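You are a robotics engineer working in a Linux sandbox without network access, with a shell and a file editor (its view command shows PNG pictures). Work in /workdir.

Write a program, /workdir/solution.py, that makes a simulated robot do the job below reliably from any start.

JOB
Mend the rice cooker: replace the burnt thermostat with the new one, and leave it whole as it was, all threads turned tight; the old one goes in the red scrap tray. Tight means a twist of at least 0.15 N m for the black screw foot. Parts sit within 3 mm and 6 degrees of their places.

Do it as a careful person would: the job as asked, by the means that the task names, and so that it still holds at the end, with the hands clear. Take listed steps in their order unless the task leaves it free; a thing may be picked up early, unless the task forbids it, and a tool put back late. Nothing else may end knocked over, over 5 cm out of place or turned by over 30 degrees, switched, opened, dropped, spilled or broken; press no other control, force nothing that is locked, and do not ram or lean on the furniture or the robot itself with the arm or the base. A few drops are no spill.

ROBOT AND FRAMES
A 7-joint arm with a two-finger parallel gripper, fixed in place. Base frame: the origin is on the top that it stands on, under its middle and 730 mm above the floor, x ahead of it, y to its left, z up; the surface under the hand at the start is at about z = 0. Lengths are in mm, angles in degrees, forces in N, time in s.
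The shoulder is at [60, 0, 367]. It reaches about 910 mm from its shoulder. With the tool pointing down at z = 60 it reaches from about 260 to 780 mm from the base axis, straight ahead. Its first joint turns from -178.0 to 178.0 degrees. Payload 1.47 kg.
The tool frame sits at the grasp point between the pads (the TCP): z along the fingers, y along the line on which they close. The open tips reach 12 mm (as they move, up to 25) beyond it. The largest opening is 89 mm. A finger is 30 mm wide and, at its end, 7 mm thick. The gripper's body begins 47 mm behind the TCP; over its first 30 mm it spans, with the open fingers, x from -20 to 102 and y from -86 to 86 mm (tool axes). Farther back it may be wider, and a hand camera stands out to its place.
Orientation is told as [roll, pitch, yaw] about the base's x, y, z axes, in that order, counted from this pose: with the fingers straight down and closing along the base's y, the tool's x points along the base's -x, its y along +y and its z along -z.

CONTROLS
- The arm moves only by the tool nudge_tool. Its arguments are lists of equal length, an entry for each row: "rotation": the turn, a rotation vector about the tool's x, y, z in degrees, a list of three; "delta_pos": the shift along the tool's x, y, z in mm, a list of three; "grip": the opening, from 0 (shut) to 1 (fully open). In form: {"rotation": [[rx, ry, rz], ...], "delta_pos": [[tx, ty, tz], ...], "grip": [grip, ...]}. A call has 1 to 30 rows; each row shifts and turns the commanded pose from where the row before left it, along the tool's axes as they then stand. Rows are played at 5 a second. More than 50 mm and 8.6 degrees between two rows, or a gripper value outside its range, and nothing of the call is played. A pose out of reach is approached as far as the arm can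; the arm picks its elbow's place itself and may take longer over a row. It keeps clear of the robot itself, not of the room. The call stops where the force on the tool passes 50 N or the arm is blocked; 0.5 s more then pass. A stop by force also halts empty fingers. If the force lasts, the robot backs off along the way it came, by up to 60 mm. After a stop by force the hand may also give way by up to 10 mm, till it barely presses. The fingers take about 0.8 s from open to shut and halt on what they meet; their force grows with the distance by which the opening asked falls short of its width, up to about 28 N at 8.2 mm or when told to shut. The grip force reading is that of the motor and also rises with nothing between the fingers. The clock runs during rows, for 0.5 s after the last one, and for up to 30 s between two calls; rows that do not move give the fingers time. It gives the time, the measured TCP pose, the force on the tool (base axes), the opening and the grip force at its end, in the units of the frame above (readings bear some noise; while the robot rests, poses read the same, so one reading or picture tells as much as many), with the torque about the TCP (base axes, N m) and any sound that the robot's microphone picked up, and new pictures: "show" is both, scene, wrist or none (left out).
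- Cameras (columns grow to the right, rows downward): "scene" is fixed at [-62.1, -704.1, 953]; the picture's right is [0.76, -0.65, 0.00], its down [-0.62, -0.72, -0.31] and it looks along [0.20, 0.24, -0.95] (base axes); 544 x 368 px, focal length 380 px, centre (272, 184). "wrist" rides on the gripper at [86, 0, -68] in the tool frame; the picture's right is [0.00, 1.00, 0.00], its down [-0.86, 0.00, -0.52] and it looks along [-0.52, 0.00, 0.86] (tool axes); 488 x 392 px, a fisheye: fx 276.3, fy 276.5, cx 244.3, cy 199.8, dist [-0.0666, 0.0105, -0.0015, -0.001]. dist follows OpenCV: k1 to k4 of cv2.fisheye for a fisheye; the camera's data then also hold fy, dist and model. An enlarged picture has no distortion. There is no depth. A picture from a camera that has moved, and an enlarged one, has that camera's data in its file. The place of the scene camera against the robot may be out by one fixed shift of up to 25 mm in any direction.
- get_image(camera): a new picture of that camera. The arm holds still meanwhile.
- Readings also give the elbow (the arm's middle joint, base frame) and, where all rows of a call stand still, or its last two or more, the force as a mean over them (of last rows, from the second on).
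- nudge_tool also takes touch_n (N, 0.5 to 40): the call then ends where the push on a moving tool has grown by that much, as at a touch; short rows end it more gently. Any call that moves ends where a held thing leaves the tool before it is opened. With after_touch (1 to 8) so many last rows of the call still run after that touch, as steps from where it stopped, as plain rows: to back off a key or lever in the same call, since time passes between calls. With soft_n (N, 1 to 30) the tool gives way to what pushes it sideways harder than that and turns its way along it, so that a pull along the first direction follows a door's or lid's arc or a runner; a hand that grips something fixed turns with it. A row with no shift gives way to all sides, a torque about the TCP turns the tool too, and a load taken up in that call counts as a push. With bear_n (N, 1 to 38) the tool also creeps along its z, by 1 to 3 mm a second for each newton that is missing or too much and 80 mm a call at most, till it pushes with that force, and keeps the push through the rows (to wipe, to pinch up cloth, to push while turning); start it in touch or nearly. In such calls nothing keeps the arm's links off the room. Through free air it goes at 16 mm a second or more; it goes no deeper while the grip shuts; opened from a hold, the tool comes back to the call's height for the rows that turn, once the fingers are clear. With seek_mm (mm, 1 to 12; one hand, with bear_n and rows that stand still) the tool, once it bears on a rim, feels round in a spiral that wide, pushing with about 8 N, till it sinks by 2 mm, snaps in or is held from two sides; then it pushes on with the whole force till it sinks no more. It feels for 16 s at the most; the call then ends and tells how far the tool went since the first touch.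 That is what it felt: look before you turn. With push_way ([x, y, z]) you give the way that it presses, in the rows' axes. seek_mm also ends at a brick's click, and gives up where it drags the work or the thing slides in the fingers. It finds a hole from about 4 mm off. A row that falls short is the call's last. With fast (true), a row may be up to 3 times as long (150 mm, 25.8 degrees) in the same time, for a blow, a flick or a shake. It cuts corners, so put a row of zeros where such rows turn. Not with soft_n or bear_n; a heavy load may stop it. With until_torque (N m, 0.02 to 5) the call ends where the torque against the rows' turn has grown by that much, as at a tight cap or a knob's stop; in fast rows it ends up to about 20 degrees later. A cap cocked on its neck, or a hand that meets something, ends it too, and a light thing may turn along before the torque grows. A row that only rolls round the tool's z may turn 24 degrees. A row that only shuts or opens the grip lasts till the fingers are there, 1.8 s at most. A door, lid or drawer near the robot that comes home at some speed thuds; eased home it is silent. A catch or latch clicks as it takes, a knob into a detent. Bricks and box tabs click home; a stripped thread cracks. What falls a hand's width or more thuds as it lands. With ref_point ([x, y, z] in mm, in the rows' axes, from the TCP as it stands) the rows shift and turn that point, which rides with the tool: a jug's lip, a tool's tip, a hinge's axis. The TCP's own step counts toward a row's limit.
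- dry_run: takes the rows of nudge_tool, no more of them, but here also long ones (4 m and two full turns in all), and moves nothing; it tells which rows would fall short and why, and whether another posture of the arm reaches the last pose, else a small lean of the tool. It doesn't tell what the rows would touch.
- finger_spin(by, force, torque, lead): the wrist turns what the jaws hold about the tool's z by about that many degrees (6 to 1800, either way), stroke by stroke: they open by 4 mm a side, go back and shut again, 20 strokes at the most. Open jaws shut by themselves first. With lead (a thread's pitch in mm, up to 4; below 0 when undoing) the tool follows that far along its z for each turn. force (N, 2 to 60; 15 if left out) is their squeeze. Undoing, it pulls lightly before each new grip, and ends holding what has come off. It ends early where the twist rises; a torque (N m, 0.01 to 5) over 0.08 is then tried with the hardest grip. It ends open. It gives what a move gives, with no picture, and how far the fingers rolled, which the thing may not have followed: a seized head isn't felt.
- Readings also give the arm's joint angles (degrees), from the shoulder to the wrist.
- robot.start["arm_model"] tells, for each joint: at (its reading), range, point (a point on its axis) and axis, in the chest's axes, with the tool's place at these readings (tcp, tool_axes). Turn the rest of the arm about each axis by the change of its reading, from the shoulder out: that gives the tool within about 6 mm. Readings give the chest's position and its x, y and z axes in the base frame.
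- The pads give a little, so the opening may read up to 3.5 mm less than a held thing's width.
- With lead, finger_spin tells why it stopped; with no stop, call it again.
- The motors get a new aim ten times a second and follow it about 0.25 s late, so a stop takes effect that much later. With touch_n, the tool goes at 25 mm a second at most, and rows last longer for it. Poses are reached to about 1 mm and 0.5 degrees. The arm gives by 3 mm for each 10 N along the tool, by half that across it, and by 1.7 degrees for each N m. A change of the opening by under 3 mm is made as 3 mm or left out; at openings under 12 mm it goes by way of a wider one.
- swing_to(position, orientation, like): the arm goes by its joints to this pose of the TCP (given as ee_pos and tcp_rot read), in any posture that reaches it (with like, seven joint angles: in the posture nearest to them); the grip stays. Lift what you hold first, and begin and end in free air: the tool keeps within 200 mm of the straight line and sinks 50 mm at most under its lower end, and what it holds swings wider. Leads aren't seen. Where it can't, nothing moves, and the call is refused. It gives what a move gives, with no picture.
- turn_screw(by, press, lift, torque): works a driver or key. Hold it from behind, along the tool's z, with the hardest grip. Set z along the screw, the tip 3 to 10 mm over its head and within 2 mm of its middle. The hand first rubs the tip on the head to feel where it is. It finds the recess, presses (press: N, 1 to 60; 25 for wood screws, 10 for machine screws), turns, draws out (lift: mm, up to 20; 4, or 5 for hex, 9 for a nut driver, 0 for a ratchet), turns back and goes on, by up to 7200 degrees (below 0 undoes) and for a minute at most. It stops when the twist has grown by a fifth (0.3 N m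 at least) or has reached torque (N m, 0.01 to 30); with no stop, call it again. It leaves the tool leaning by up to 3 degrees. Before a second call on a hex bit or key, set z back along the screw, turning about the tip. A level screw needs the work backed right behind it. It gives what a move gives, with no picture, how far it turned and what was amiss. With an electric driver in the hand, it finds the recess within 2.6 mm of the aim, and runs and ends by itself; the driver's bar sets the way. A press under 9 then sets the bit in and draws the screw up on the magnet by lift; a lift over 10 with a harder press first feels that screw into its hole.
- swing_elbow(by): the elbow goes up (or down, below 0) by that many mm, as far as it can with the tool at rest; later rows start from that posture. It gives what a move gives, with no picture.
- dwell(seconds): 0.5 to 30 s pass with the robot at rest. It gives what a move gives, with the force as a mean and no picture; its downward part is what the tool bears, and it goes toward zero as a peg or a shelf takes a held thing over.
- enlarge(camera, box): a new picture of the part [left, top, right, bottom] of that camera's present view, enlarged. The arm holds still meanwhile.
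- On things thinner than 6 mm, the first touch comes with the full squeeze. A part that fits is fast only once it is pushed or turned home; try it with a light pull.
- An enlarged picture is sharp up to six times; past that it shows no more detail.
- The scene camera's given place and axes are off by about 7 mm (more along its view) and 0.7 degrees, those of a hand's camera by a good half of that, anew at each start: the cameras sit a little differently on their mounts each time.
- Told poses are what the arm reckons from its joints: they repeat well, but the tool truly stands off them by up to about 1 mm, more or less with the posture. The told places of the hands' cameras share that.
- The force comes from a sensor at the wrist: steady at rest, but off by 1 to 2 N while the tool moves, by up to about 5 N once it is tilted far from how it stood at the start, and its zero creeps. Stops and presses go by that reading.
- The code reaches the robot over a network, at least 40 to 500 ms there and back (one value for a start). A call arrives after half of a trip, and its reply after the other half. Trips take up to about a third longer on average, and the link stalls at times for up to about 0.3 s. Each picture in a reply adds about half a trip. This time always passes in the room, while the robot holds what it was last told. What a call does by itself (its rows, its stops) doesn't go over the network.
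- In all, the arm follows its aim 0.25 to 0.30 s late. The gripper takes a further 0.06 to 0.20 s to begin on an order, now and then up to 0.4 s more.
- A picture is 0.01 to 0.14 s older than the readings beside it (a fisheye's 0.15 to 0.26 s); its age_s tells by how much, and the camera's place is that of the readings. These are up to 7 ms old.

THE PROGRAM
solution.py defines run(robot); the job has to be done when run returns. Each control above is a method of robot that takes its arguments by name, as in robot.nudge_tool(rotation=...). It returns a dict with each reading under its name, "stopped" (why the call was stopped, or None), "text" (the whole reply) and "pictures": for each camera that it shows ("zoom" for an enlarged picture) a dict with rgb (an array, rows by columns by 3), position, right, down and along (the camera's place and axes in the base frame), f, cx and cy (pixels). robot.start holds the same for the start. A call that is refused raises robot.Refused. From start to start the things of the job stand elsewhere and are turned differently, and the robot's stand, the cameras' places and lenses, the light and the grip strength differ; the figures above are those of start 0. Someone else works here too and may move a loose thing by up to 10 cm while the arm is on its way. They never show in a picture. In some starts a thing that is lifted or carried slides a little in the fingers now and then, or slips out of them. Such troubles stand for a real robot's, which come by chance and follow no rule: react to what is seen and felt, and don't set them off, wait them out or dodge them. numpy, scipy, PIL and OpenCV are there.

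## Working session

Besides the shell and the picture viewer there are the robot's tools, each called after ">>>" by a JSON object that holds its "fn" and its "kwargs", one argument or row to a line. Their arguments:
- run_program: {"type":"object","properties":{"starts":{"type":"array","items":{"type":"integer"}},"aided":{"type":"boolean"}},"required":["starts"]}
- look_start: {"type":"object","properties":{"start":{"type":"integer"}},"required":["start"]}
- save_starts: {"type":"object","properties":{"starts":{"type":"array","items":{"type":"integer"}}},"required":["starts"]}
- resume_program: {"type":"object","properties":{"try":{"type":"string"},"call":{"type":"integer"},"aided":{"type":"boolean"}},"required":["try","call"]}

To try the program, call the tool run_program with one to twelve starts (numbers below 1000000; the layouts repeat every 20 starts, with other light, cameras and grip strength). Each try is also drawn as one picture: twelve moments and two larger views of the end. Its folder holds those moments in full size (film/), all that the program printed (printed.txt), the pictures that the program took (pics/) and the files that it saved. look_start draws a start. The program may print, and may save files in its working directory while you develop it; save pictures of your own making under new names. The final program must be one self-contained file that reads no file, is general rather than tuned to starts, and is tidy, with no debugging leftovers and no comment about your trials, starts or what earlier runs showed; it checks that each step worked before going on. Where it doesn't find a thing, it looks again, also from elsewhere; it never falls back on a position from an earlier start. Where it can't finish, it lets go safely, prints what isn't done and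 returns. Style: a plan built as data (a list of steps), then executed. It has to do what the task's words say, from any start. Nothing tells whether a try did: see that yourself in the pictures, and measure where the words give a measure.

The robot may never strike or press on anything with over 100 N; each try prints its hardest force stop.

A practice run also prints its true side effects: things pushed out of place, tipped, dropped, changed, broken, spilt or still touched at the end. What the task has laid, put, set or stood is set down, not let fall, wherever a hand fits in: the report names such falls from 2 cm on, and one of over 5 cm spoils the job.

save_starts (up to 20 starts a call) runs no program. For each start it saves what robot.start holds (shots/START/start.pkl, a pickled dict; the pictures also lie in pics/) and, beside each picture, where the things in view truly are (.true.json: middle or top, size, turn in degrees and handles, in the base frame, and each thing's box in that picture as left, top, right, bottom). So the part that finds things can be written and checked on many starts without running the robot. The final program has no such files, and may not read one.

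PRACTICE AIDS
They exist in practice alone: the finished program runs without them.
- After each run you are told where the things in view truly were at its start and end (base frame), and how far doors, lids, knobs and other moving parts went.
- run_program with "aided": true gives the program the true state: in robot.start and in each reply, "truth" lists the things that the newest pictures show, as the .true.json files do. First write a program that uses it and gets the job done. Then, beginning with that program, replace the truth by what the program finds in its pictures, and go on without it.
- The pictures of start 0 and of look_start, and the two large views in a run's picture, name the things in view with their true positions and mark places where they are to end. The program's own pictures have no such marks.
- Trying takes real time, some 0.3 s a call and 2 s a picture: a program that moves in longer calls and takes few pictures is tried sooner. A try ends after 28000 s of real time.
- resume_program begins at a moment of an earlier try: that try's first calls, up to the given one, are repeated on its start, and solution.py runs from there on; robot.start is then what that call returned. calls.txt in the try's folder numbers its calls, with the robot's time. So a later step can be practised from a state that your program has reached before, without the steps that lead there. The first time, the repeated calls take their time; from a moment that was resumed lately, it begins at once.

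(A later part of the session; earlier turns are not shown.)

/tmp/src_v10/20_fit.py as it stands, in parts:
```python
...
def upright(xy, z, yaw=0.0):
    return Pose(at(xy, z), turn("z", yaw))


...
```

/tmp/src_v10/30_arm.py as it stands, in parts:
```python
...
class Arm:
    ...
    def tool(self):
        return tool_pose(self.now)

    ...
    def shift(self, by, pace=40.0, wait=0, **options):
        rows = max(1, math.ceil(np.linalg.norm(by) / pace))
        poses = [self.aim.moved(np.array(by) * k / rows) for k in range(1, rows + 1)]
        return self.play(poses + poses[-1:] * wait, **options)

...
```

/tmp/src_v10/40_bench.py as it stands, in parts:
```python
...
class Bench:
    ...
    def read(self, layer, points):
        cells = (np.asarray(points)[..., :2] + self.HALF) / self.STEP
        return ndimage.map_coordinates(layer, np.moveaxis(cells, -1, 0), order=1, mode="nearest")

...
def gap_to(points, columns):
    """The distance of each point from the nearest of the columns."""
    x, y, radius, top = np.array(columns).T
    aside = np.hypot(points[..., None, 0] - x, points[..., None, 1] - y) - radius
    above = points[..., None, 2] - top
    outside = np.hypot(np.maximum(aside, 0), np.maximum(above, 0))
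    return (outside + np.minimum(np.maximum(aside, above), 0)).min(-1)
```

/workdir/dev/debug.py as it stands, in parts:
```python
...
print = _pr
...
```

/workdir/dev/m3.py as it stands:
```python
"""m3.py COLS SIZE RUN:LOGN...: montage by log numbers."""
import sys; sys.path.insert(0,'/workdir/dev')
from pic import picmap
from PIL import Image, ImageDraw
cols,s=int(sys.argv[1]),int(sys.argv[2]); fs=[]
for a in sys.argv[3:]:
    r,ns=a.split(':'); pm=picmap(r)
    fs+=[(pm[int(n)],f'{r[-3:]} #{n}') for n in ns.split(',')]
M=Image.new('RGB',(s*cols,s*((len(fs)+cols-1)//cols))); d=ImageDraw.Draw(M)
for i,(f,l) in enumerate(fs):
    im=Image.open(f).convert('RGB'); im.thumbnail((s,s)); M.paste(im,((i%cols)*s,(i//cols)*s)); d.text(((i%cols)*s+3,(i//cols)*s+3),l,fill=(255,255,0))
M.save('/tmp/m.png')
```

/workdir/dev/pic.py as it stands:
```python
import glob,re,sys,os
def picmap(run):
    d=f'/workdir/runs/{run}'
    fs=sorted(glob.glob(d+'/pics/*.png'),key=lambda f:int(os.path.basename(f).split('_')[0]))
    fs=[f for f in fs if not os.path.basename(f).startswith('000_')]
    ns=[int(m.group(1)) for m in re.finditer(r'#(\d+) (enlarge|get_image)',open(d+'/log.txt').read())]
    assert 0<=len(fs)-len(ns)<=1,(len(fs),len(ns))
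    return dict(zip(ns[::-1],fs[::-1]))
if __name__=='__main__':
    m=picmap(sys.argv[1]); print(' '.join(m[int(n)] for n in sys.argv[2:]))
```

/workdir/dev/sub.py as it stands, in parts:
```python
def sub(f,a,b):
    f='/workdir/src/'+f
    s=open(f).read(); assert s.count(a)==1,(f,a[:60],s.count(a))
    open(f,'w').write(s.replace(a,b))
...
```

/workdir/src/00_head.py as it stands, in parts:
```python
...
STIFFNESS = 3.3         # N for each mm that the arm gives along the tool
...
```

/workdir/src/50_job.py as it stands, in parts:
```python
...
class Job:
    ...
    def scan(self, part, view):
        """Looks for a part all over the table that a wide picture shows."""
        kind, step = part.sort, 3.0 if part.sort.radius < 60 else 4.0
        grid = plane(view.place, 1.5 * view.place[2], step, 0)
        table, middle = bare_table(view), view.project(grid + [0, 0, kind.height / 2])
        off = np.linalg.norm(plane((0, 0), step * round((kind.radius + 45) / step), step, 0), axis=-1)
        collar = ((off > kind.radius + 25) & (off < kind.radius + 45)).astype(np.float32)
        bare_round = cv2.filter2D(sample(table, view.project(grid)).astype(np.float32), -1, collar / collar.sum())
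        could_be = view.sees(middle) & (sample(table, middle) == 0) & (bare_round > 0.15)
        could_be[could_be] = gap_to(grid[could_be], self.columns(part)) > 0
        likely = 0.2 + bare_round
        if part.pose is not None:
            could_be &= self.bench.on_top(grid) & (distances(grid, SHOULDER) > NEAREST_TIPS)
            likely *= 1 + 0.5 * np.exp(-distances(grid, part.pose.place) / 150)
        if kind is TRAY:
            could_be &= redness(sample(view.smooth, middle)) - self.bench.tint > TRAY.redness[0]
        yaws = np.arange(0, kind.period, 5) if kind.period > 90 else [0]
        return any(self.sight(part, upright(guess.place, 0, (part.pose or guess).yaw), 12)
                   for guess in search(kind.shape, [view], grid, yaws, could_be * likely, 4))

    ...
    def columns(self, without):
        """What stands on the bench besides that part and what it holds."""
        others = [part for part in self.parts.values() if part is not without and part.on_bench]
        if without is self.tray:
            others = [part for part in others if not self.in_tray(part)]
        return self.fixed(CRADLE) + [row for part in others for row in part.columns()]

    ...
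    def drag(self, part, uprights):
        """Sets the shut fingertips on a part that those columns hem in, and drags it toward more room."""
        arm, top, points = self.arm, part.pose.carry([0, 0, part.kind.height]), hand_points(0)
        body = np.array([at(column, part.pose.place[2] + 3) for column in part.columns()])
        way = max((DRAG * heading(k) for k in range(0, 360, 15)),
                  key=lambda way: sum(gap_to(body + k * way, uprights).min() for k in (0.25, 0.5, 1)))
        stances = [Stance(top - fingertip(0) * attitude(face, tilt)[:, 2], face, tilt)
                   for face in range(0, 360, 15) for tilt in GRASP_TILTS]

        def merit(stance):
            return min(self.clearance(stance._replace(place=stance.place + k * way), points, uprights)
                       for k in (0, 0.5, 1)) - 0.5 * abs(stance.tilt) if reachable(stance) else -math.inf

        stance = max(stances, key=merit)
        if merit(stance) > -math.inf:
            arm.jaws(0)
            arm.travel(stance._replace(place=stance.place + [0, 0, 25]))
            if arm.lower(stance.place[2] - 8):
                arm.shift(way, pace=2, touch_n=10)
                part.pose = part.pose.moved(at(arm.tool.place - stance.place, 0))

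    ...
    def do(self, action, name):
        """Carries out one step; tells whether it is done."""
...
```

```bash
cd /workdir; cat > /tmp/e.py <<'EOF'
exec(open('/workdir/dev/sub.py').read())
sub('50_job.py','gap_to(grid[could_be], self.columns(part)) > 0','gap_to(grid[could_be], self.columns(part)) > -4')
EOF
python /tmp/e.py; cat > /tmp/b.py <<'EOF'
def body(job, robot):
    p = job.parts["burnt thermostat"]; p.pose = upright(job.arm.tool.place, 180)
    print(job.do("scrap", "burnt thermostat"))
EOF
python dev/resume.py 052_start303 6 /tmp/b.py
```

```text
2069 solution.py
[(0, 27, 'foot 1'), (1, 102, 'foot 2'), (2, 169, 'foot 3'), (3, 240, 'shell'), (4, 259, 'bridge'), (5, 292, 'spring'), (6, 311, 'burnt thermostat')]
```

>>> {"fn": "resume_program", "kwargs": {
  "try": "052_start303",
  "call": 327,
  "aided": true
}}

```text
start 303: the program ran to its end; ended at 1081 s after 158 calls; force stops 0; side effects: none; picture: runs/053_start303/film.png
truly, at the start (base frame, mm): new thermostat middle [579.0, -288.0, 14.0], turned 42.0 degrees; cream base shell middle [493.0, -115.0, 107.0], turned -45.0 degrees; black screw foot middle [535.0, -73.0, 121.0], turned -45.0 degrees; black screw foot middle [508.0, -173.0, 121.0], turned -45.0 degrees; black screw foot middle [435.0, -100.0, 121.0], turned -45.0 degrees; scrap tray top [710.0, -263.0, 4.0], turned 173.0 degrees; green round capacitor middle [285.0, 70.0, 25.0], turned 135.0 degrees; short white header middle [247.0, 32.0, 18.0], turned -45.0 degrees
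truly, at the end (base frame, mm): 
scrap burnt thermostat: it lay where the fingers can't get round it
scrap burnt thermostat: it lay where the fingers can't get round it
scrap burnt thermostat: the fingers met something on the way down
scrap burnt thermostat: it lay where the fingers can't get round it
scrap burnt thermostat: it lay where the fingers can't get round it
scrap burnt thermostat: it lay where the fingers can't get round it
scrap burnt thermostat: it lay where the fingers can't get round it
False
```

```bash
cd /workdir; cut -c1-200 runs/053_start303/log.txt | grep -E -A9 'drag|CRAMPED' | grep -v recover | head -70;  grep sight_fallen runs/053_start303/log.txt | cut -c1-200; python dev/m3.py 4 330 053_start303:$(grep sight_fallen runs/053_start303/log.txt | grep -o '#[0-9]*' | tr -d '#' | paste -sd,)
```

```text
 > drag ['burnt thermostat']
   #14 nudge n1 t642 p[492.7 -116.3 220.5] r[0.0 -0.2 -170.0] F[-0.1 0.1 0.5] Tz0.01 w0.0 g22.0 j3 43 j7 -20   
   #15 nudge n9 t644 p[539.9 -149.2 180.5] r[-0.3 -0.1 -104.6] F[-0.1 0.2 0.6] Tz0.0 w0.0 g22.3 j3 46 j7 -74   
   #16 nudge n3 t645 p[539.6 -149.7 161.5] r[-0.1 0.1 -104.9] F[0.1 0.0 0.3] Tz0.01 w0.0 g22.6 j3 44 j7 -73   
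   #17 nudge n22 t650 p[539.6 -149.4 136.1] r[-0.1 0.1 -104.9] F[-0.1 0.2 0.7] Tz0.0 w0.0 g22.4 j3 42 j7 -71 {'touch_n': 3.0} stopped in row 19: the force on the tool changed by as much  
   #18 nudge n6 t652 p[540.0 -149.0 136.2] r[-0.1 0.1 -104.9] F[0.0 0.0 0.4] Tz0.0 w0.0 g22.5 j3 42 j7 -71 {'touch_n': 3.0} stopped in row 3: the force on the tool changed by as much a 
   #19 nudge n18 t656 p[547.9 -116.0 136.0] r[-0.1 0.1 -104.8] F[0.0 -0.1 0.7] Tz0.01 w0.0 g22.7 j3 42 j7 -67 {'touch_n': 10}  
!! scrap burnt thermostat: it lay where the fingers can't get round it
   #20 nudge n1 t657 p[547.9 -116.4 136.1] r[-0.1 0.1 -104.9] F[-0.1 0.1 0.5] Tz0.01 w0.0 g22.0 j3 42 j7 -67   
--
 > drag ['burnt thermostat']
   #37 nudge n1 t713 p[493.6 -115.4 220.3] r[0.0 0.2 -145.0] F[0.0 0.2 0.4] Tz0.01 w0.0 g17.9 j3 -15 j7 -51   
   #38 nudge n5 t715 p[541.6 -147.3 180.6] r[0.0 -0.3 -104.9] F[0.0 0.3 0.7] Tz0.01 w0.0 g17.9 j3 -11 j7 -95   
   #39 nudge n3 t716 p[541.3 -147.4 162.0] r[0.1 -0.3 -105.1] F[0.1 0.1 0.3] Tz0.01 w0.0 g18.1 j3 -13 j7 -96   
   #40 nudge n22 t721 p[541.8 -147.5 136.2] r[0.1 -0.3 -105.1] F[0.1 0.1 0.5] Tz0.01 w0.0 g17.8 j3 -12 j7 -97 {'touch_n': 3.0} stopped in row 20: the force on the tool changed by as much  
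   #41 nudge n6 t722 p[541.7 -147.5 136.2] r[0.1 -0.3 -105.1] F[-0.1 0.4 1.1] Tz0.01 w0.0 g18.1 j3 -12 j7 -97 {'touch_n': 3.0} stopped in row 3: the force on the tool changed by as much a 
   #42 nudge n18 t727 p[550.4 -114.1 135.5] r[0.1 -0.3 -105.0] F[0.0 0.2 0.1] Tz0.0 w0.0 g17.9 j3 -11 j7 -93 {'touch_n': 10}  
!! scrap burnt thermostat: it lay where the fingers can't get round it
   #43 nudge n1 t728 p[550.3 -114.3 135.4] r[0.1 -0.3 -105.1] F[-0.1 0.1 0.3] Tz0.01 w0.0 g17.9 j3 -11 j7 -93   
--
  CRAMPED [542.5 -149.2 106.0] face -36 tilt 36 width 39.8 clear -1.7
   #59 nudge n15 t784 p[542.3 -148.1 179.8] r[-0.5 35.8 144.0] F[-0.1 -0.0 0.4] Tz-0.01 w88.8 g0.0 j3 -2 j7 -42   
   #60 nudge n1 t785 p[542.3 -148.1 179.7] r[-0.4 35.8 144.1] F[-0.1 0.0 0.3] Tz0.0 w46.5 g0.0 j3 -2 j7 -42   
   #61 nudge n6 t787 p[543.2 -147.7 137.9] r[-0.5 35.8 144.1] F[-0.2 0.2 0.6] Tz0.0 w46.5 g0.0 j3 7 j7 -23   
   #62 nudge n5 t789 p[541.9 -149.9 137.8] r[0.0 36.1 143.8] F[-0.1 0.0 0.4] Tz0.01 w46.5 g0.0 j3 6 j7 -23   
   #63 nudge n5 t790 p[542.7 -149.1 138.0] r[0.1 36.1 144.3] F[-0.2 0.1 0.2] Tz0.01 w46.5 g0.2 j3 6 j7 -23   
   #64 nudge n8 t793 p[543.0 -148.7 114.3] r[0.1 36.1 144.4] F[1.4 0.5 1.0] Tz0.03 w46.0 g0.1 j3 9 j7 -18 {'touch_n': 3.0} stopped in row 8: the force on the tool changed by as much a 
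   #65 nudge n6 t794 p[543.2 -148.8 112.9] r[0.1 36.1 144.4] F[2.3 0.1 0.4] Tz0.06 w46.0 g0.2 j3 9 j7 -18 {'touch_n': 3.0} stopped in row 4: the force on the tool changed by as much a 
   #66 nudge n5 t796 p[543.4 -148.7 112.6] r[0.1 36.1 144.4] F[1.7 0.4 0.2] Tz0.01 w46.0 g0.0 j3 8 j7 -18 {'touch_n': 3.0} stopped in row 3: the force on the tool changed by as much a 
!! scrap burnt thermostat: the fingers met something on the way down
--
 > drag ['burnt thermostat']
   #84 nudge n1 t853 p[492.7 -114.7 219.3] r[0.2 0.2 -94.9] F[0.1 0.2 0.5] Tz0.01 w0.0 g20.4 j3 4 j7 -100   
   #85 nudge n24 t858 p[541.4 -147.2 179.1] r[-0.1 -0.2 75.1] F[0.1 0.2 0.7] Tz0.0 w0.0 g20.3 j3 -16 j7 82   
   #86 nudge n3 t860 p[541.7 -147.7 160.3] r[-0.1 -0.2 75.2] F[0.2 0.1 0.2] Tz0.0 w0.0 g20.2 j3 -15 j7 81   
   #87 nudge n22 t864 p[542.2 -147.3 136.0] r[-0.1 -0.2 75.2] F[0.1 0.1 1.1] Tz0.01 w0.0 g20.1 j3 -14 j7 80 {'touch_n': 3.0} stopped in row 18: the force on the tool changed by as much  
   #88 nudge n6 t865 p[542.1 -147.3 136.0] r[-0.1 -0.2 75.2] F[0.3 0.0 0.6] Tz0.01 w0.0 g19.9 j3 -14 j7 80 {'touch_n': 3.0} stopped in row 3: the force on the tool changed by as much a 
   #89 nudge n18 t870 p[550.5 -114.1 135.8] r[-0.1 -0.2 75.2] F[0.2 0.1 0.5] Tz0.0 w0.0 g20.5 j3 -14 j7 85 {'touch_n': 10}  
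!! scrap burnt thermostat: it lay where the fingers can't get round it
   #90 nudge n1 t871 p[550.5 -114.4 135.9] r[-0.1 -0.2 75.2] F[0.1 0.1 0.4] Tz0.0 w0.0 g20.3 j3 -14 j7 85   
--
 > drag ['burnt thermostat']
   #106 nudge n1 t925 p[493.9 -114.6 219.3] r[-0.1 0.2 164.8] F[-0.1 0.1 0.4] Tz0.0 w0.0 g22.6 j3 -6 j7 -0   
   #107 nudge n12 t928 p[541.9 -147.4 180.0] r[0.1 -0.2 -105.4] F[-0.4 0.3 0.8] Tz0.0 w0.0 g22.4 j3 2 j7 -91   
   #108 nudge n3 t929 p[541.6 -147.7 160.6] r[0.1 -0.1 -105.3] F[0.0 0.0 0.3] Tz0.0 w0.0 g23.2 j3 2 j7 -91   
   #109 nudge n22 t934 p[541.9 -147.7 136.2] r[0.1 -0.1 -105.3] F[-0.2 0.1 0.8] Tz0.01 w0.0 g23.2 j3 2 j7 -91 {'touch_n': 3.0} stopped in row 19: the force on the tool changed by as much  
   #110 nudge n6 t935 p[542.2 -147.8 136.2] r[0.1 -0.1 -105.3] F[-0.3 0.1 1.3] Tz0.01 w0.0 g22.3 j3 2 j7 -91 {'touch_n': 3.0} stopped in row 3: the force on the tool changed by as much a 
   #111 nudge n18 t940 p[550.7 -114.5 135.9] r[0.1 -0.2 -105.3] F[-0.2 0.0 0.6] Tz-0.01 w0.0 g22.7 j3 3 j7 -86 {'touch_n': 10}  
!! scrap burnt thermostat: it lay where the fingers can't get round it
   #112 nudge n1 t941 p[550.7 -114.7 136.0] r[0.1 -0.1 -105.3] F[-0.2 0.0 0.4] Tz0.0 w0.0 g22.8 j3 3 j7 -86   
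--
 > drag ['burnt thermostat']
   #128 nudge n1 t995 p[492.0 -115.5 219.4] r[-0.1 0.1 -169.8] F[-0.2 0.1 0.5] Tz0.0 w0.0 g22.9 j3 -13 j7 -26   
   #129 nudge n15 t999 p[541.6 -148.1 178.9] r[0.1 -0.1 75.2] F[-0.2 0.1 0.6] Tz0.01 w0.0 g22.8 j3 -27 j7 78   
   #130 nudge n3 t1000 p[541.0 -148.1 160.5] r[0.1 -0.1 75.4] F[-0.1 0.0 0.4] Tz0.0 w0.0 g22.2 j3 -26 j7 77   
   #131 nudge n22 t1005 p[541.4 -148.3 136.2] r[0.1 -0.1 75.4] F[0.1 0.1 0.6] Tz0.01 w0.0 g22.2 j3 -24 j7 76 {'touch_n': 3.0} stopped in row 19: the force on the tool changed by as much  
   #132 nudge n6 t1006 p[541.5 -148.4 136.2] r[0.1 -0.1 75.4] F[0.0 0.4 0.9] Tz0.01 w0.0 g22.3 j3 -24 j7 76 {'touch_n': 3.0} stopped in row 3: the force on the tool changed by as much a 
   #133 nudge n18 t1011 p[549.6 -114.6 135.6] r[0.1 -0.1 75.4] F[-0.3 0.1 0.5] Tz0.01 w0.0 g22.7 j3 -24 j7 80 {'touch_n': 10}  
!! scrap burnt thermostat: it lay where the fingers can't get round it
   #134 nudge n1 t1012 p[549.6 -114.7 135.8] r[0.1 -0.1 75.4] F[-0.3 0.1 0.7] Tz0.0 w0.0 g22.1 j3 -24 j7 80   
--
 > drag ['burnt thermostat']
   #150 nudge n1 t1064 p[491.8 -115.2 219.6] r[0.3 0.2 -145.3] F[0.1 -0.0 0.4] Tz0.0 w0.0 g23.0 j3 -11 j7 -50   
   #151 nudge n5 t1066 p[540.1 -148.4 179.8] r[0.2 0.2 -105.2] F[0.8 -0.1 0.6] Tz0.01 w0.0 g22.3 j3 -7 j7 -95   
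   #152 nudge n3 t1068 p[539.7 -148.0 161.1] r[0.2 0.1 -105.4] F[0.1 0.0 0.3] Tz0.0 w0.0 g22.3 j3 -7 j7 -95   
   #153 nudge n22 t1072 p[540.0 -148.4 136.3] r[0.2 0.1 -105.4] F[0.3 -0.2 1.0] Tz0.0 w0.0 g22.7 j3 -6 j7 -95 {'touch_n': 3.0} stopped in row 19: the force on the tool changed by as much  
   #154 nudge n6 t1073 p[540.2 -148.3 136.3] r[0.2 0.1 -105.4] F[0.1 0.0 0.5] Tz0.0 w0.0 g22.6 j3 -6 j7 -95 {'touch_n': 3.0} stopped in row 3: the force on the tool changed by as much a 
   #155 nudge n18 t1078 p[548.8 -114.8 135.6] r[0.2 0.1 -105.4] F[0.0 0.0 0.4] Tz0.0 w0.0 g22.1 j3 -6 j7 -91 {'touch_n': 10}  
!! scrap burnt thermostat: it lay where the fingers can't get round it
   #156 nudge n1 t1079 p[548.8 -115.1 135.7] r[0.2 0.1 -105.4] F[0.0 -0.2 0.5] Tz0.0 w0.0 g23.0 j3 -6 j7 -91   
  SEE sight_fallen new-lying #13 share 0.68 red 0.58 ok [540.11 -148.78 72.08] yaw -36.2 lean 0.8 
  SEE sight_fallen new-lying #36 share 0.69 red 0.66 ok [540.55 -147.95 72.48] yaw -36.8 lean 0.8 
  SEE sight_fallen new-lying #58 share 0.64 red 0.83 ok [540.90 -148.02 72.00] yaw -35.9 lean 0.0 
  SEE sight_fallen new-lying #83 share 0.70 red 0.80 ok [540.39 -147.88 72.27] yaw -36.2 lean 1.1 
  SEE sight_fallen new-lying #105 share 0.68 red 0.67 ok [540.81 -147.90 72.00] yaw -36.3 lean 0.0 
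  SEE sight_fallen new-lying #127 share 0.68 red 0.53 ok [540.16 -147.84 72.22] yaw -36.1 lean 2.0 
  SEE sight_fallen new-lying #149 share 0.68 red 0.74 ok [540.14 -147.75 71.90] yaw -36.4 lean 1.3 
```

View /tmp/m.png

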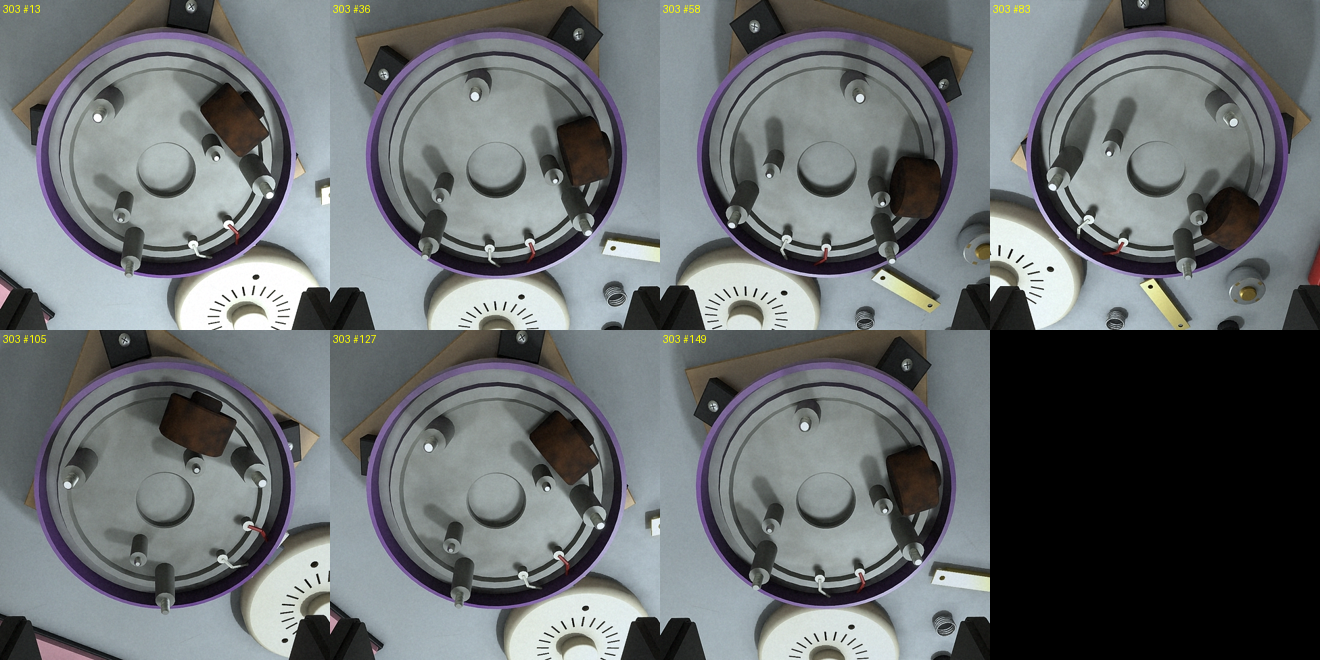

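```bash
cd /workdir; cat > /tmp/e.py <<'EOF'
exec(open('/workdir/dev/sub.py').read())
sub('50_job.py','''                arm.shift(way, pace=2, touch_n=10)
''','''                arm.shift([0, 0, -6 / STIFFNESS], wait=1)
                arm.shift(way, pace=2, touch_n=12)
''')
EOF
python /tmp/e.py; python dev/resume.py 052_start303 6 /tmp/b.py
```

```text
2070 solution.py
[(0, 27, 'foot 1'), (1, 102, 'foot 2'), (2, 169, 'foot 3'), (3, 240, 'shell'), (4, 259, 'bridge'), (5, 292, 'spring'), (6, 311, 'burnt thermostat')]
```

>>> {"fn": "resume_program", "kwargs": {
  "try": "052_start303",
  "call": 327,
  "aided": true
}}

```text
start 303: the program ran to its end; ended at 861 s after 126 calls; force stops 0; side effects: none; picture: runs/054_start303/film.png
truly, at the start (base frame, mm): new thermostat middle [579.0, -288.0, 14.0], turned 42.0 degrees; cream base shell middle [493.0, -115.0, 107.0], turned -45.0 degrees; black screw foot middle [535.0, -73.0, 121.0], turned -45.0 degrees; black screw foot middle [508.0, -173.0, 121.0], turned -45.0 degrees; black screw foot middle [435.0, -100.0, 121.0], turned -45.0 degrees; scrap tray top [710.0, -263.0, 4.0], turned 173.0 degrees; green round capacitor middle [285.0, 70.0, 25.0], turned 135.0 degrees; short white header middle [247.0, 32.0, 18.0], turned -45.0 degrees
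truly, at the end (base frame, mm): 
scrap burnt thermostat: it lay where the fingers can't get round it
scrap burnt thermostat: the arm didn't get there (out of reach)
scrap burnt thermostat: the arm didn't get there (out of reach)
scrap burnt thermostat: the arm didn't get there (out of reach)
scrap burnt thermostat: the arm didn't get there (out of reach)
scrap burnt thermostat: the arm didn't get there (out of reach)
scrap burnt thermostat: it isn't seen in the tray
False
```

```bash
cd /workdir; cut -c1-250 runs/054_start303/log.txt | sed -n '20,125p'
```

```text
   #13 enlarge [131, 49, 358, 277]
  SEE sight_fallen new-lying #13 share 0.68 red 0.58 ok [539.89 -148.80 72.41] yaw -36.3 lean 0.9 
 > drag ['burnt thermostat']
   #14 nudge n1 t642 p[493.1 -115.8 220.2] r[0.0 -0.1 -170.1] F[-0.0 0.1 0.5] Tz0.01 w0.0 g22.6 j3 44 j7 -20   
   #15 nudge n9 t644 p[540.5 -149.8 180.6] r[-0.3 0.0 -104.8] F[-0.1 0.3 0.4] Tz0.01 w0.0 g22.0 j3 46 j7 -74   
   #16 nudge n3 t646 p[540.2 -149.8 161.7] r[-0.3 0.0 -104.9] F[0.1 0.1 0.3] Tz0.0 w0.0 g21.8 j3 44 j7 -73   
   #17 nudge n22 t650 p[540.4 -149.7 136.2] r[-0.3 0.0 -104.9] F[-0.1 0.2 1.0] Tz0.0 w0.0 g22.3 j3 42 j7 -71 {'touch_n': 3.0} stopped in row 20: the force on the tool changed by as much  
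   #18 nudge n6 t652 p[540.6 -149.4 136.2] r[-0.3 0.0 -104.9] F[-0.3 0.2 1.0] Tz0.01 w0.0 g22.2 j3 42 j7 -71 {'touch_n': 3.0} stopped in row 3: the force on the tool changed by as much a 
   #19 nudge n2 t653 p[540.3 -149.6 136.2] r[-0.2 0.0 -104.9] F[-0.2 0.2 4.2] Tz0.0 w0.0 g22.0 j3 42 j7 -71   
   #20 nudge n18 t657 p[549.1 -117.0 136.2] r[-0.1 -0.2 -104.9] F[0.5 -0.7 4.9] Tz0.01 w0.0 g22.1 j3 42 j7 -67 {'touch_n': 12}  
!! scrap burnt thermostat: it lay where the fingers can't get round it
 > recover []
   #21 nudge n1 t658 p[548.3 -116.6 136.1] r[-0.4 -0.1 -104.9] F[-0.3 0.4 1.3] Tz0.0 w0.0 g22.1 j3 42 j7 -67   
   #22 nudge n1 t659 p[548.7 -116.7 136.7] r[-0.3 -0.1 -104.9] F[-0.1 -0.0 1.7] Tz0.01 w9.9 g0.1 j3 42 j7 -67   
   #23 nudge n2 t660 p[547.7 -115.8 179.8] r[-0.1 0.1 -104.8] F[0.0 0.2 0.5] Tz0.01 w9.9 g0.2 j3 46 j7 -71   
 > scrap ['burnt thermostat']
   #24 nudge n3 t662 p[548.5 -116.8 260.3] r[0.2 0.1 -104.9] F[0.1 0.1 0.2] Tz-0.01 w9.9 g0.0 j3 52 j7 -78   
   #25 swing n0 t664 p[548.1 -117.1 261.1] r[0.4 0.1 -115.4] F[-0.3 0.0 0.3] Tz0.0 w9.9 g0.1 j3 1 j7 -78 {'position': [548.5, -116.8, 260.3], 'orientation': [0.19999999999998863, 0.09999999999999432, -115.48251062530038], 'like': [-13.282510625300368
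   #26 nudge n8 t666 p[669.0 -302.1 188.5] r[-0.2 -0.1 -135.0] F[0.2 -0.3 0.4] Tz0.0 w9.9 g0.1 j3 -4 j7 -73   
   #27 enlarge [150, 0, 341, 190]
  SEE sight tray #27 share 0.78 red 0.91 ok [708.61 -262.89 0.00] yaw 172.8 lean 0.0 
   #28 enlarge [167, 9, 324, 166]
  SEE sight new-lying #28 share 0.33 red 0.88 NO [695.34 -235.75 4.00] yaw 83.4 lean 0.0 
      alts burnt 0.20 new-lying 0.33 new-inv 0.30
   #29 nudge n14 t673 p[488.2 -90.3 189.4] r[0.2 0.0 135.3] F[0.0 0.2 0.6] Tz0.0 w9.9 g0.0 j3 -18 j7 31   
   #30 enlarge [122, 14, 416, 309]
  COOKER [492.76 -115.48 89.00] yaw 45.3 lean 0.0 shares [0.1, 0.86]
   #31 enlarge [217, 98, 314, 195]
  SEE in_cooker burnt #31 share 0.29 red 0.09 NO [492.98 -115.54 64.21] yaw -154.8 lean 0.2 
 > retrieve ['burnt thermostat']
   #32 nudge n1 t675 p[488.3 -90.4 189.3] r[0.2 0.0 135.3] F[0.1 0.0 0.5] Tz0.0 w88.8 g0.1 j3 -18 j7 30   
   #33 nudge n1 t676 p[488.3 -90.2 219.7] r[0.1 0.0 135.3] F[-0.1 0.3 0.2] Tz0.0 w88.8 g0.1 j3 -18 j7 32   
   #34 nudge n5 t678 p[492.7 -115.0 219.6] r[0.2 0.0 115.1] F[0.0 0.1 0.5] Tz0.01 w88.8 g0.1 j3 -20 j7 48   
   #35 enlarge [130, 49, 358, 277]
   #36 nudge n15 t682 p[493.1 -115.0 219.2] r[0.0 -0.3 -145.1] F[0.1 0.2 0.4] Tz0.0 w88.8 g0.1 j3 -15 j7 -51   
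   #37 enlarge [131, 49, 359, 278]
  SEE sight_fallen new-lying #37 share 0.70 red 0.60 ok [546.26 -130.37 72.00] yaw -32.7 lean 0.0 
  CRAMPED [544.6 -133.0 114.0] face 57 tilt 15 width 27.0 clear 5.9
   #38 nudge n6 t714 p[544.6 -132.4 179.2] r[-0.3 14.9 -123.1] F[-0.1 0.1 0.5] Tz0.0 w88.8 g0.1 j3 -12 j7 -98   
   #39 nudge n1 t716 p[544.9 -132.5 179.2] r[-0.1 15.0 -123.1] F[-0.1 0.1 0.6] Tz0.0 w33.1 g0.1 j3 -12 j7 -98   
   #40 nudge n6 t718 p[544.9 -133.3 146.3] r[-0.1 15.0 -123.1] F[0.0 0.2 0.4] Tz0.0 w33.1 g0.0 j3 -10 j7 -102   
   #41 nudge n5 t720 p[544.3 -132.4 147.5] r[-0.1 15.1 -122.6] F[-0.1 0.1 0.4] Tz0.0 w33.1 g0.1 j3 -10 j7 -102   
   #42 nudge n5 t722 p[544.2 -132.7 146.8] r[-0.1 15.0 -122.6] F[-0.2 0.2 0.2] Tz0.0 w33.1 g0.0 j3 -10 j7 -102   
   #43 nudge n9 t724 p[544.2 -134.1 113.7] r[-0.1 15.1 -122.6] F[-0.2 0.2 0.6] Tz0.0 w33.1 g0.0 j3 -8 j7 -105 {'touch_n': 3.0}  
   #44 nudge n1 t726 p[544.4 -133.8 113.7] r[0.0 15.1 -122.6] F[-0.0 0.3 0.6] Tz0.0 w27.1 g28.0 j3 -8 j7 -105   
 > park []
  SPOT new-lying [312.8 -75.5]
   #45 nudge n2 t727 p[543.5 -133.0 191.7] r[-0.1 14.8 -122.7] F[-0.3 -0.2 -0.1] Tz0.0 w27.1 g27.7 j3 -11 j7 -97   
   #46 nudge n6 t730 p[311.4 -79.4 191.6] r[0.0 14.9 -110.1] F[-0.2 -0.1 0.0] Tz0.0 w27.1 g27.4 j3 -13 j7 -107   
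   #47 nudge n5 t732 p[311.2 -79.9 76.6] r[-0.1 14.8 -110.0] F[-0.1 -0.0 -0.3] Tz0.0 w27.1 g28.2 j3 -20 j7 -146   
   #48 enlarge [175, 193, 317, 335]
  HOLD new-lying #48 share 0.45 hold [-7.48 0.07 41.03] change [-0.38 0.07 -0.25] rot [0.2 0.8 -1.1] world [312.31 -76.85 35.02] yaw -19.0 lean 0.5 
   #49 nudge n2 t733 p[312.0 -78.3 76.4] r[0.1 14.4 -110.9] F[-0.3 0.2 0.0] Tz0.0 w27.1 g28.3 j3 -20 j7 -145   
   #50 nudge n7 t736 p[311.9 -78.9 45.4] r[0.1 14.4 -110.9] F[-0.1 0.3 0.2] Tz0.0 w27.1 g28.0 j3 -16 j7 -161 {'touch_n': 3.0}  
   #51 nudge n9 t738 p[311.5 -79.0 41.4] r[0.1 14.4 -110.9] F[-0.2 0.5 1.0] Tz0.01 w27.1 g28.3 j3 -15 j7 -163 {'touch_n': 3.0} stopped in row 5: the force on the tool changed by as much a 
   #52 nudge n6 t739 p[311.4 -78.9 41.4] r[0.1 14.4 -110.9] F[-0.3 0.2 1.1] Tz0.01 w27.1 g27.9 j3 -15 j7 -163 {'touch_n': 3.0} stopped in row 2: the force on the tool changed by as much a 
 > release []
   #53 nudge n1 t740 p[311.4 -78.9 41.4] r[0.1 14.4 -110.9] F[-0.1 0.3 0.7] Tz0.0 w32.9 g0.0 j3 -15 j7 -163   
   #54 nudge n4 t742 p[310.8 -78.8 179.7] r[0.3 14.3 -111.0] F[-0.1 -0.1 0.4] Tz-0.01 w32.9 g0.0 j3 -18 j7 -104   
   #55 nudge n1 t743 p[311.1 -78.8 179.5] r[0.0 14.4 -110.9] F[-0.2 0.2 0.4] Tz0.0 w32.9 g0.1 j3 -18 j7 -104   
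   #56 nudge n12 t746 p[310.5 -75.0 180.2] r[0.0 11.9 159.8] F[0.2 0.1 0.8] Tz-0.01 w32.9 g0.1 j3 20 j7 -9   
   #57 nudge n5 t748 p[309.5 -75.2 94.4] r[0.1 11.9 159.9] F[0.4 0.5 0.2] Tz0.0 w32.9 g0.1 j3 -5 j7 -2   
   #58 enlarge [177, 150, 313, 286]
  SEE sight new-lying #58 share 0.80 red 0.74 ok [308.89 -75.62 0.00] yaw 159.6 lean 0.0 
      alts burnt 0.47 new-lying 0.80 new-inv 0.43
 > pick ['burnt thermostat']
   #59 nudge n1 t750 p[309.6 -75.2 94.5] r[0.1 11.9 159.9] F[0.1 0.2 0.4] Tz0.0 w50.8 g0.2 j3 -5 j7 -2   
   #60 nudge n5 t752 p[306.5 -74.8 65.4] r[0.2 11.8 159.4] F[0.0 0.2 0.5] Tz0.0 w50.8 g0.1 j3 -6 j7 5   
   #61 nudge n8 t754 p[306.5 -74.7 34.6] r[0.2 11.8 159.5] F[-0.3 0.4 0.1] Tz0.0 w50.8 g0.0 j3 -4 j7 6 {'touch_n': 3.0}  
   #62 nudge n1 t755 p[306.2 -74.6 34.6] r[0.2 11.8 159.5] F[-0.1 0.2 0.6] Tz0.01 w39.6 g28.5 j3 -4 j7 6   
   #63 nudge n4 t758 p[306.7 -74.3 190.8] r[0.3 11.8 159.5] F[0.0 0.4 -0.2] Tz-0.01 w39.6 g27.9 j3 -114 j7 109   
   #64 nudge n13 t761 p[601.9 -211.0 188.5] r[0.1 2.5 151.9] F[-0.2 0.0 0.0] Tz0.01 w39.6 g27.9 j3 -73 j7 171   out of reach, approached as far as the arm can: row 9 (row 9: the arm is stretched; short by 17.0 mm and 1.0 degrees)
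   #65 nudge n4 t762 p[599.9 -210.7 214.6] r[0.1 2.8 151.9] F[-0.1 0.0 0.0] Tz0.01 w39.6 g27.5 j3 -78 j7 171   out of reach, approached as far as the arm can: row 1 (row 1: joint 6 at its end (1 is at the shoulder); short by 11.0 mm and 0.0 degrees)
!! scrap burnt thermostat: the arm didn't get there (out of reach)
 > recover []
 > park []
  SPOT new-lying [312.8 -75.5]
   #66 nudge n13 t766 p[311.5 -77.9 184.1] r[0.2 11.6 -109.7] F[0.0 0.2 0.0] Tz0.0 w39.6 g28.4 j3 -79 j7 39   
   #67 nudge n5 t768 p[311.8 -78.6 69.3] r[0.0 11.6 -110.1] F[0.6 0.3 -0.7] Tz-0.01 w39.6 g28.4 j3 -47 j7 3   
   #68 enlarge [172, 198, 321, 347]
  HOLD new-lying #68 share 0.81 hold [-4.93 -0.20 36.46] change [-0.68 -0.15 2.00] rot [-0.1 -0.3 -0.9] world [312.47 -76.19 32.60] yaw -109.1 lean 0.5 
   #69 nudge n2 t769 p[311.9 -78.7 69.0] r[-0.1 11.8 -110.8] F[-0.2 0.3 0.2] Tz0.0 w39.6 g28.0 j3 -47 j7 3   
   #70 nudge n6 t771 p[312.0 -78.9 40.3] r[-0.2 11.8 -110.9] F[0.0 0.2 0.2] Tz0.0 w39.6 g28.1 j3 -41 j7 -7 {'touch_n': 3.0}  
   #71 nudge n9 t773 p[311.9 -78.7 34.7] r[-0.1 11.8 -110.8] F[0.0 0.1 0.9] Tz0.02 w39.6 g28.2 j3 -40 j7 -9 {'touch_n': 3.0} stopped in row 6: the force on the tool changed by as much a 
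   #72 nudge n5 t775 p[312.0 -78.7 34.7] r[-0.1 11.8 -110.8] F[-0.3 0.2 0.8] Tz0.01 w39.6 g28.1 j3 -40 j7 -9 {'touch_n': 3.0} stopped in row 3: the force on the tool changed by as much a 
 > release []
   #73 nudge n1 t776 p[312.1 -78.7 34.6] r[-0.1 11.8 -110.8] F[-0.1 0.2 0.7] Tz0.0 w51.3 g0.1 j3 -40 j7 -9   
   #74 nudge n1 t777 p[312.1 -78.7 34.6] r[-0.1 11.8 -110.8] F[0.0 0.3 0.5] Tz0.01 w51.3 g0.1 j3 -40 j7 -9   
   #75 nudge n1 t778 p[312.1 -78.7 34.6] r[-0.1 11.8 -110.8] F[-0.1 0.2 0.6] Tz0.0 w60.0 g0.0 j3 -40 j7 -9   
   #76 nudge n4 t780 p[310.9 -79.6 179.7] r[0.1 11.9 -110.9] F[-0.1 0.4 0.7] Tz-0.01 w60.0 g0.0 j3 -73 j7 41   
 > make_room ['burnt thermostat']
 > scrap ['burnt thermostat']
   #77 nudge n3 t781 p[311.3 -79.0 259.6] r[0.0 11.8 -110.8] F[-0.1 0.2 0.1] Tz0.0 w60.0 g0.1 j3 -111 j7 49   
   #78 nudge n17 t785 p[603.4 -198.2 201.7] r[-0.3 2.0 155.3] F[-0.1 0.1 0.2] Tz0.01 w60.0 g0.0 j3 -79 j7 169   out of reach, approached as far as the arm can: row 13 (row 13: joint 6 at its end (1 is at the shoulder); short by 19.0 mm and 5.0 degree
   #79 nudge n4 t786 p[603.2 -197.8 226.2] r[-0.1 2.9 155.3] F[0.3 0.4 0.6] Tz0.0 w60.0 g0.0 j3 -83 j7 167   out of reach, approached as far as the arm can: row 1 (row 1: joint 6 at its end (1 is at the shoulder); short by 9.0 mm and 1.0 degrees)
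!! scrap burnt thermostat: the arm didn't get there (out of reach)
 > recover []
   #80 nudge n1 t787 p[603.1 -197.7 225.8] r[-0.1 2.8 155.3] F[0.0 0.1 0.3] Tz0.01 w60.0 g0.0 j3 -83 j7 167   
   #81 nudge n1 t788 p[603.1 -197.7 225.8] r[-0.1 2.8 155.3] F[0.0 0.1 0.3] Tz0.01 w69.2 g0.0 j3 -83 j7 167   
   #82 nudge n1 t789 p[603.1 -197.5 226.8] r[-0.1 2.8 155.3] F[0.0 0.1 0.3] Tz0.01 w69.2 g0.0 j3 -83 j7 167   
 > make_room ['burnt thermostat']
 > scrap ['burnt thermostat']
   #83 nudge n1 t790 p[601.3 -197.7 237.5] r[-0.1 2.9 155.3] F[0.0 0.2 0.3] Tz0.01 w69.2 g0.0 j3 -82 j7 168   out of reach, approached as far as the arm can: row 1 (row 1: joint 6 at its end (1 is at the shoulder); short by 22.0 mm and 0.0 degrees)
!! scrap burnt thermostat: the arm didn't get there (out of reach)
 > recover []
   #84 nudge n1 t791 p[601.3 -197.5 237.5] r[-0.1 2.9 155.3] F[0.0 0.1 0.3] Tz0.01 w69.2 g0.1 j3 -82 j7 168   
```

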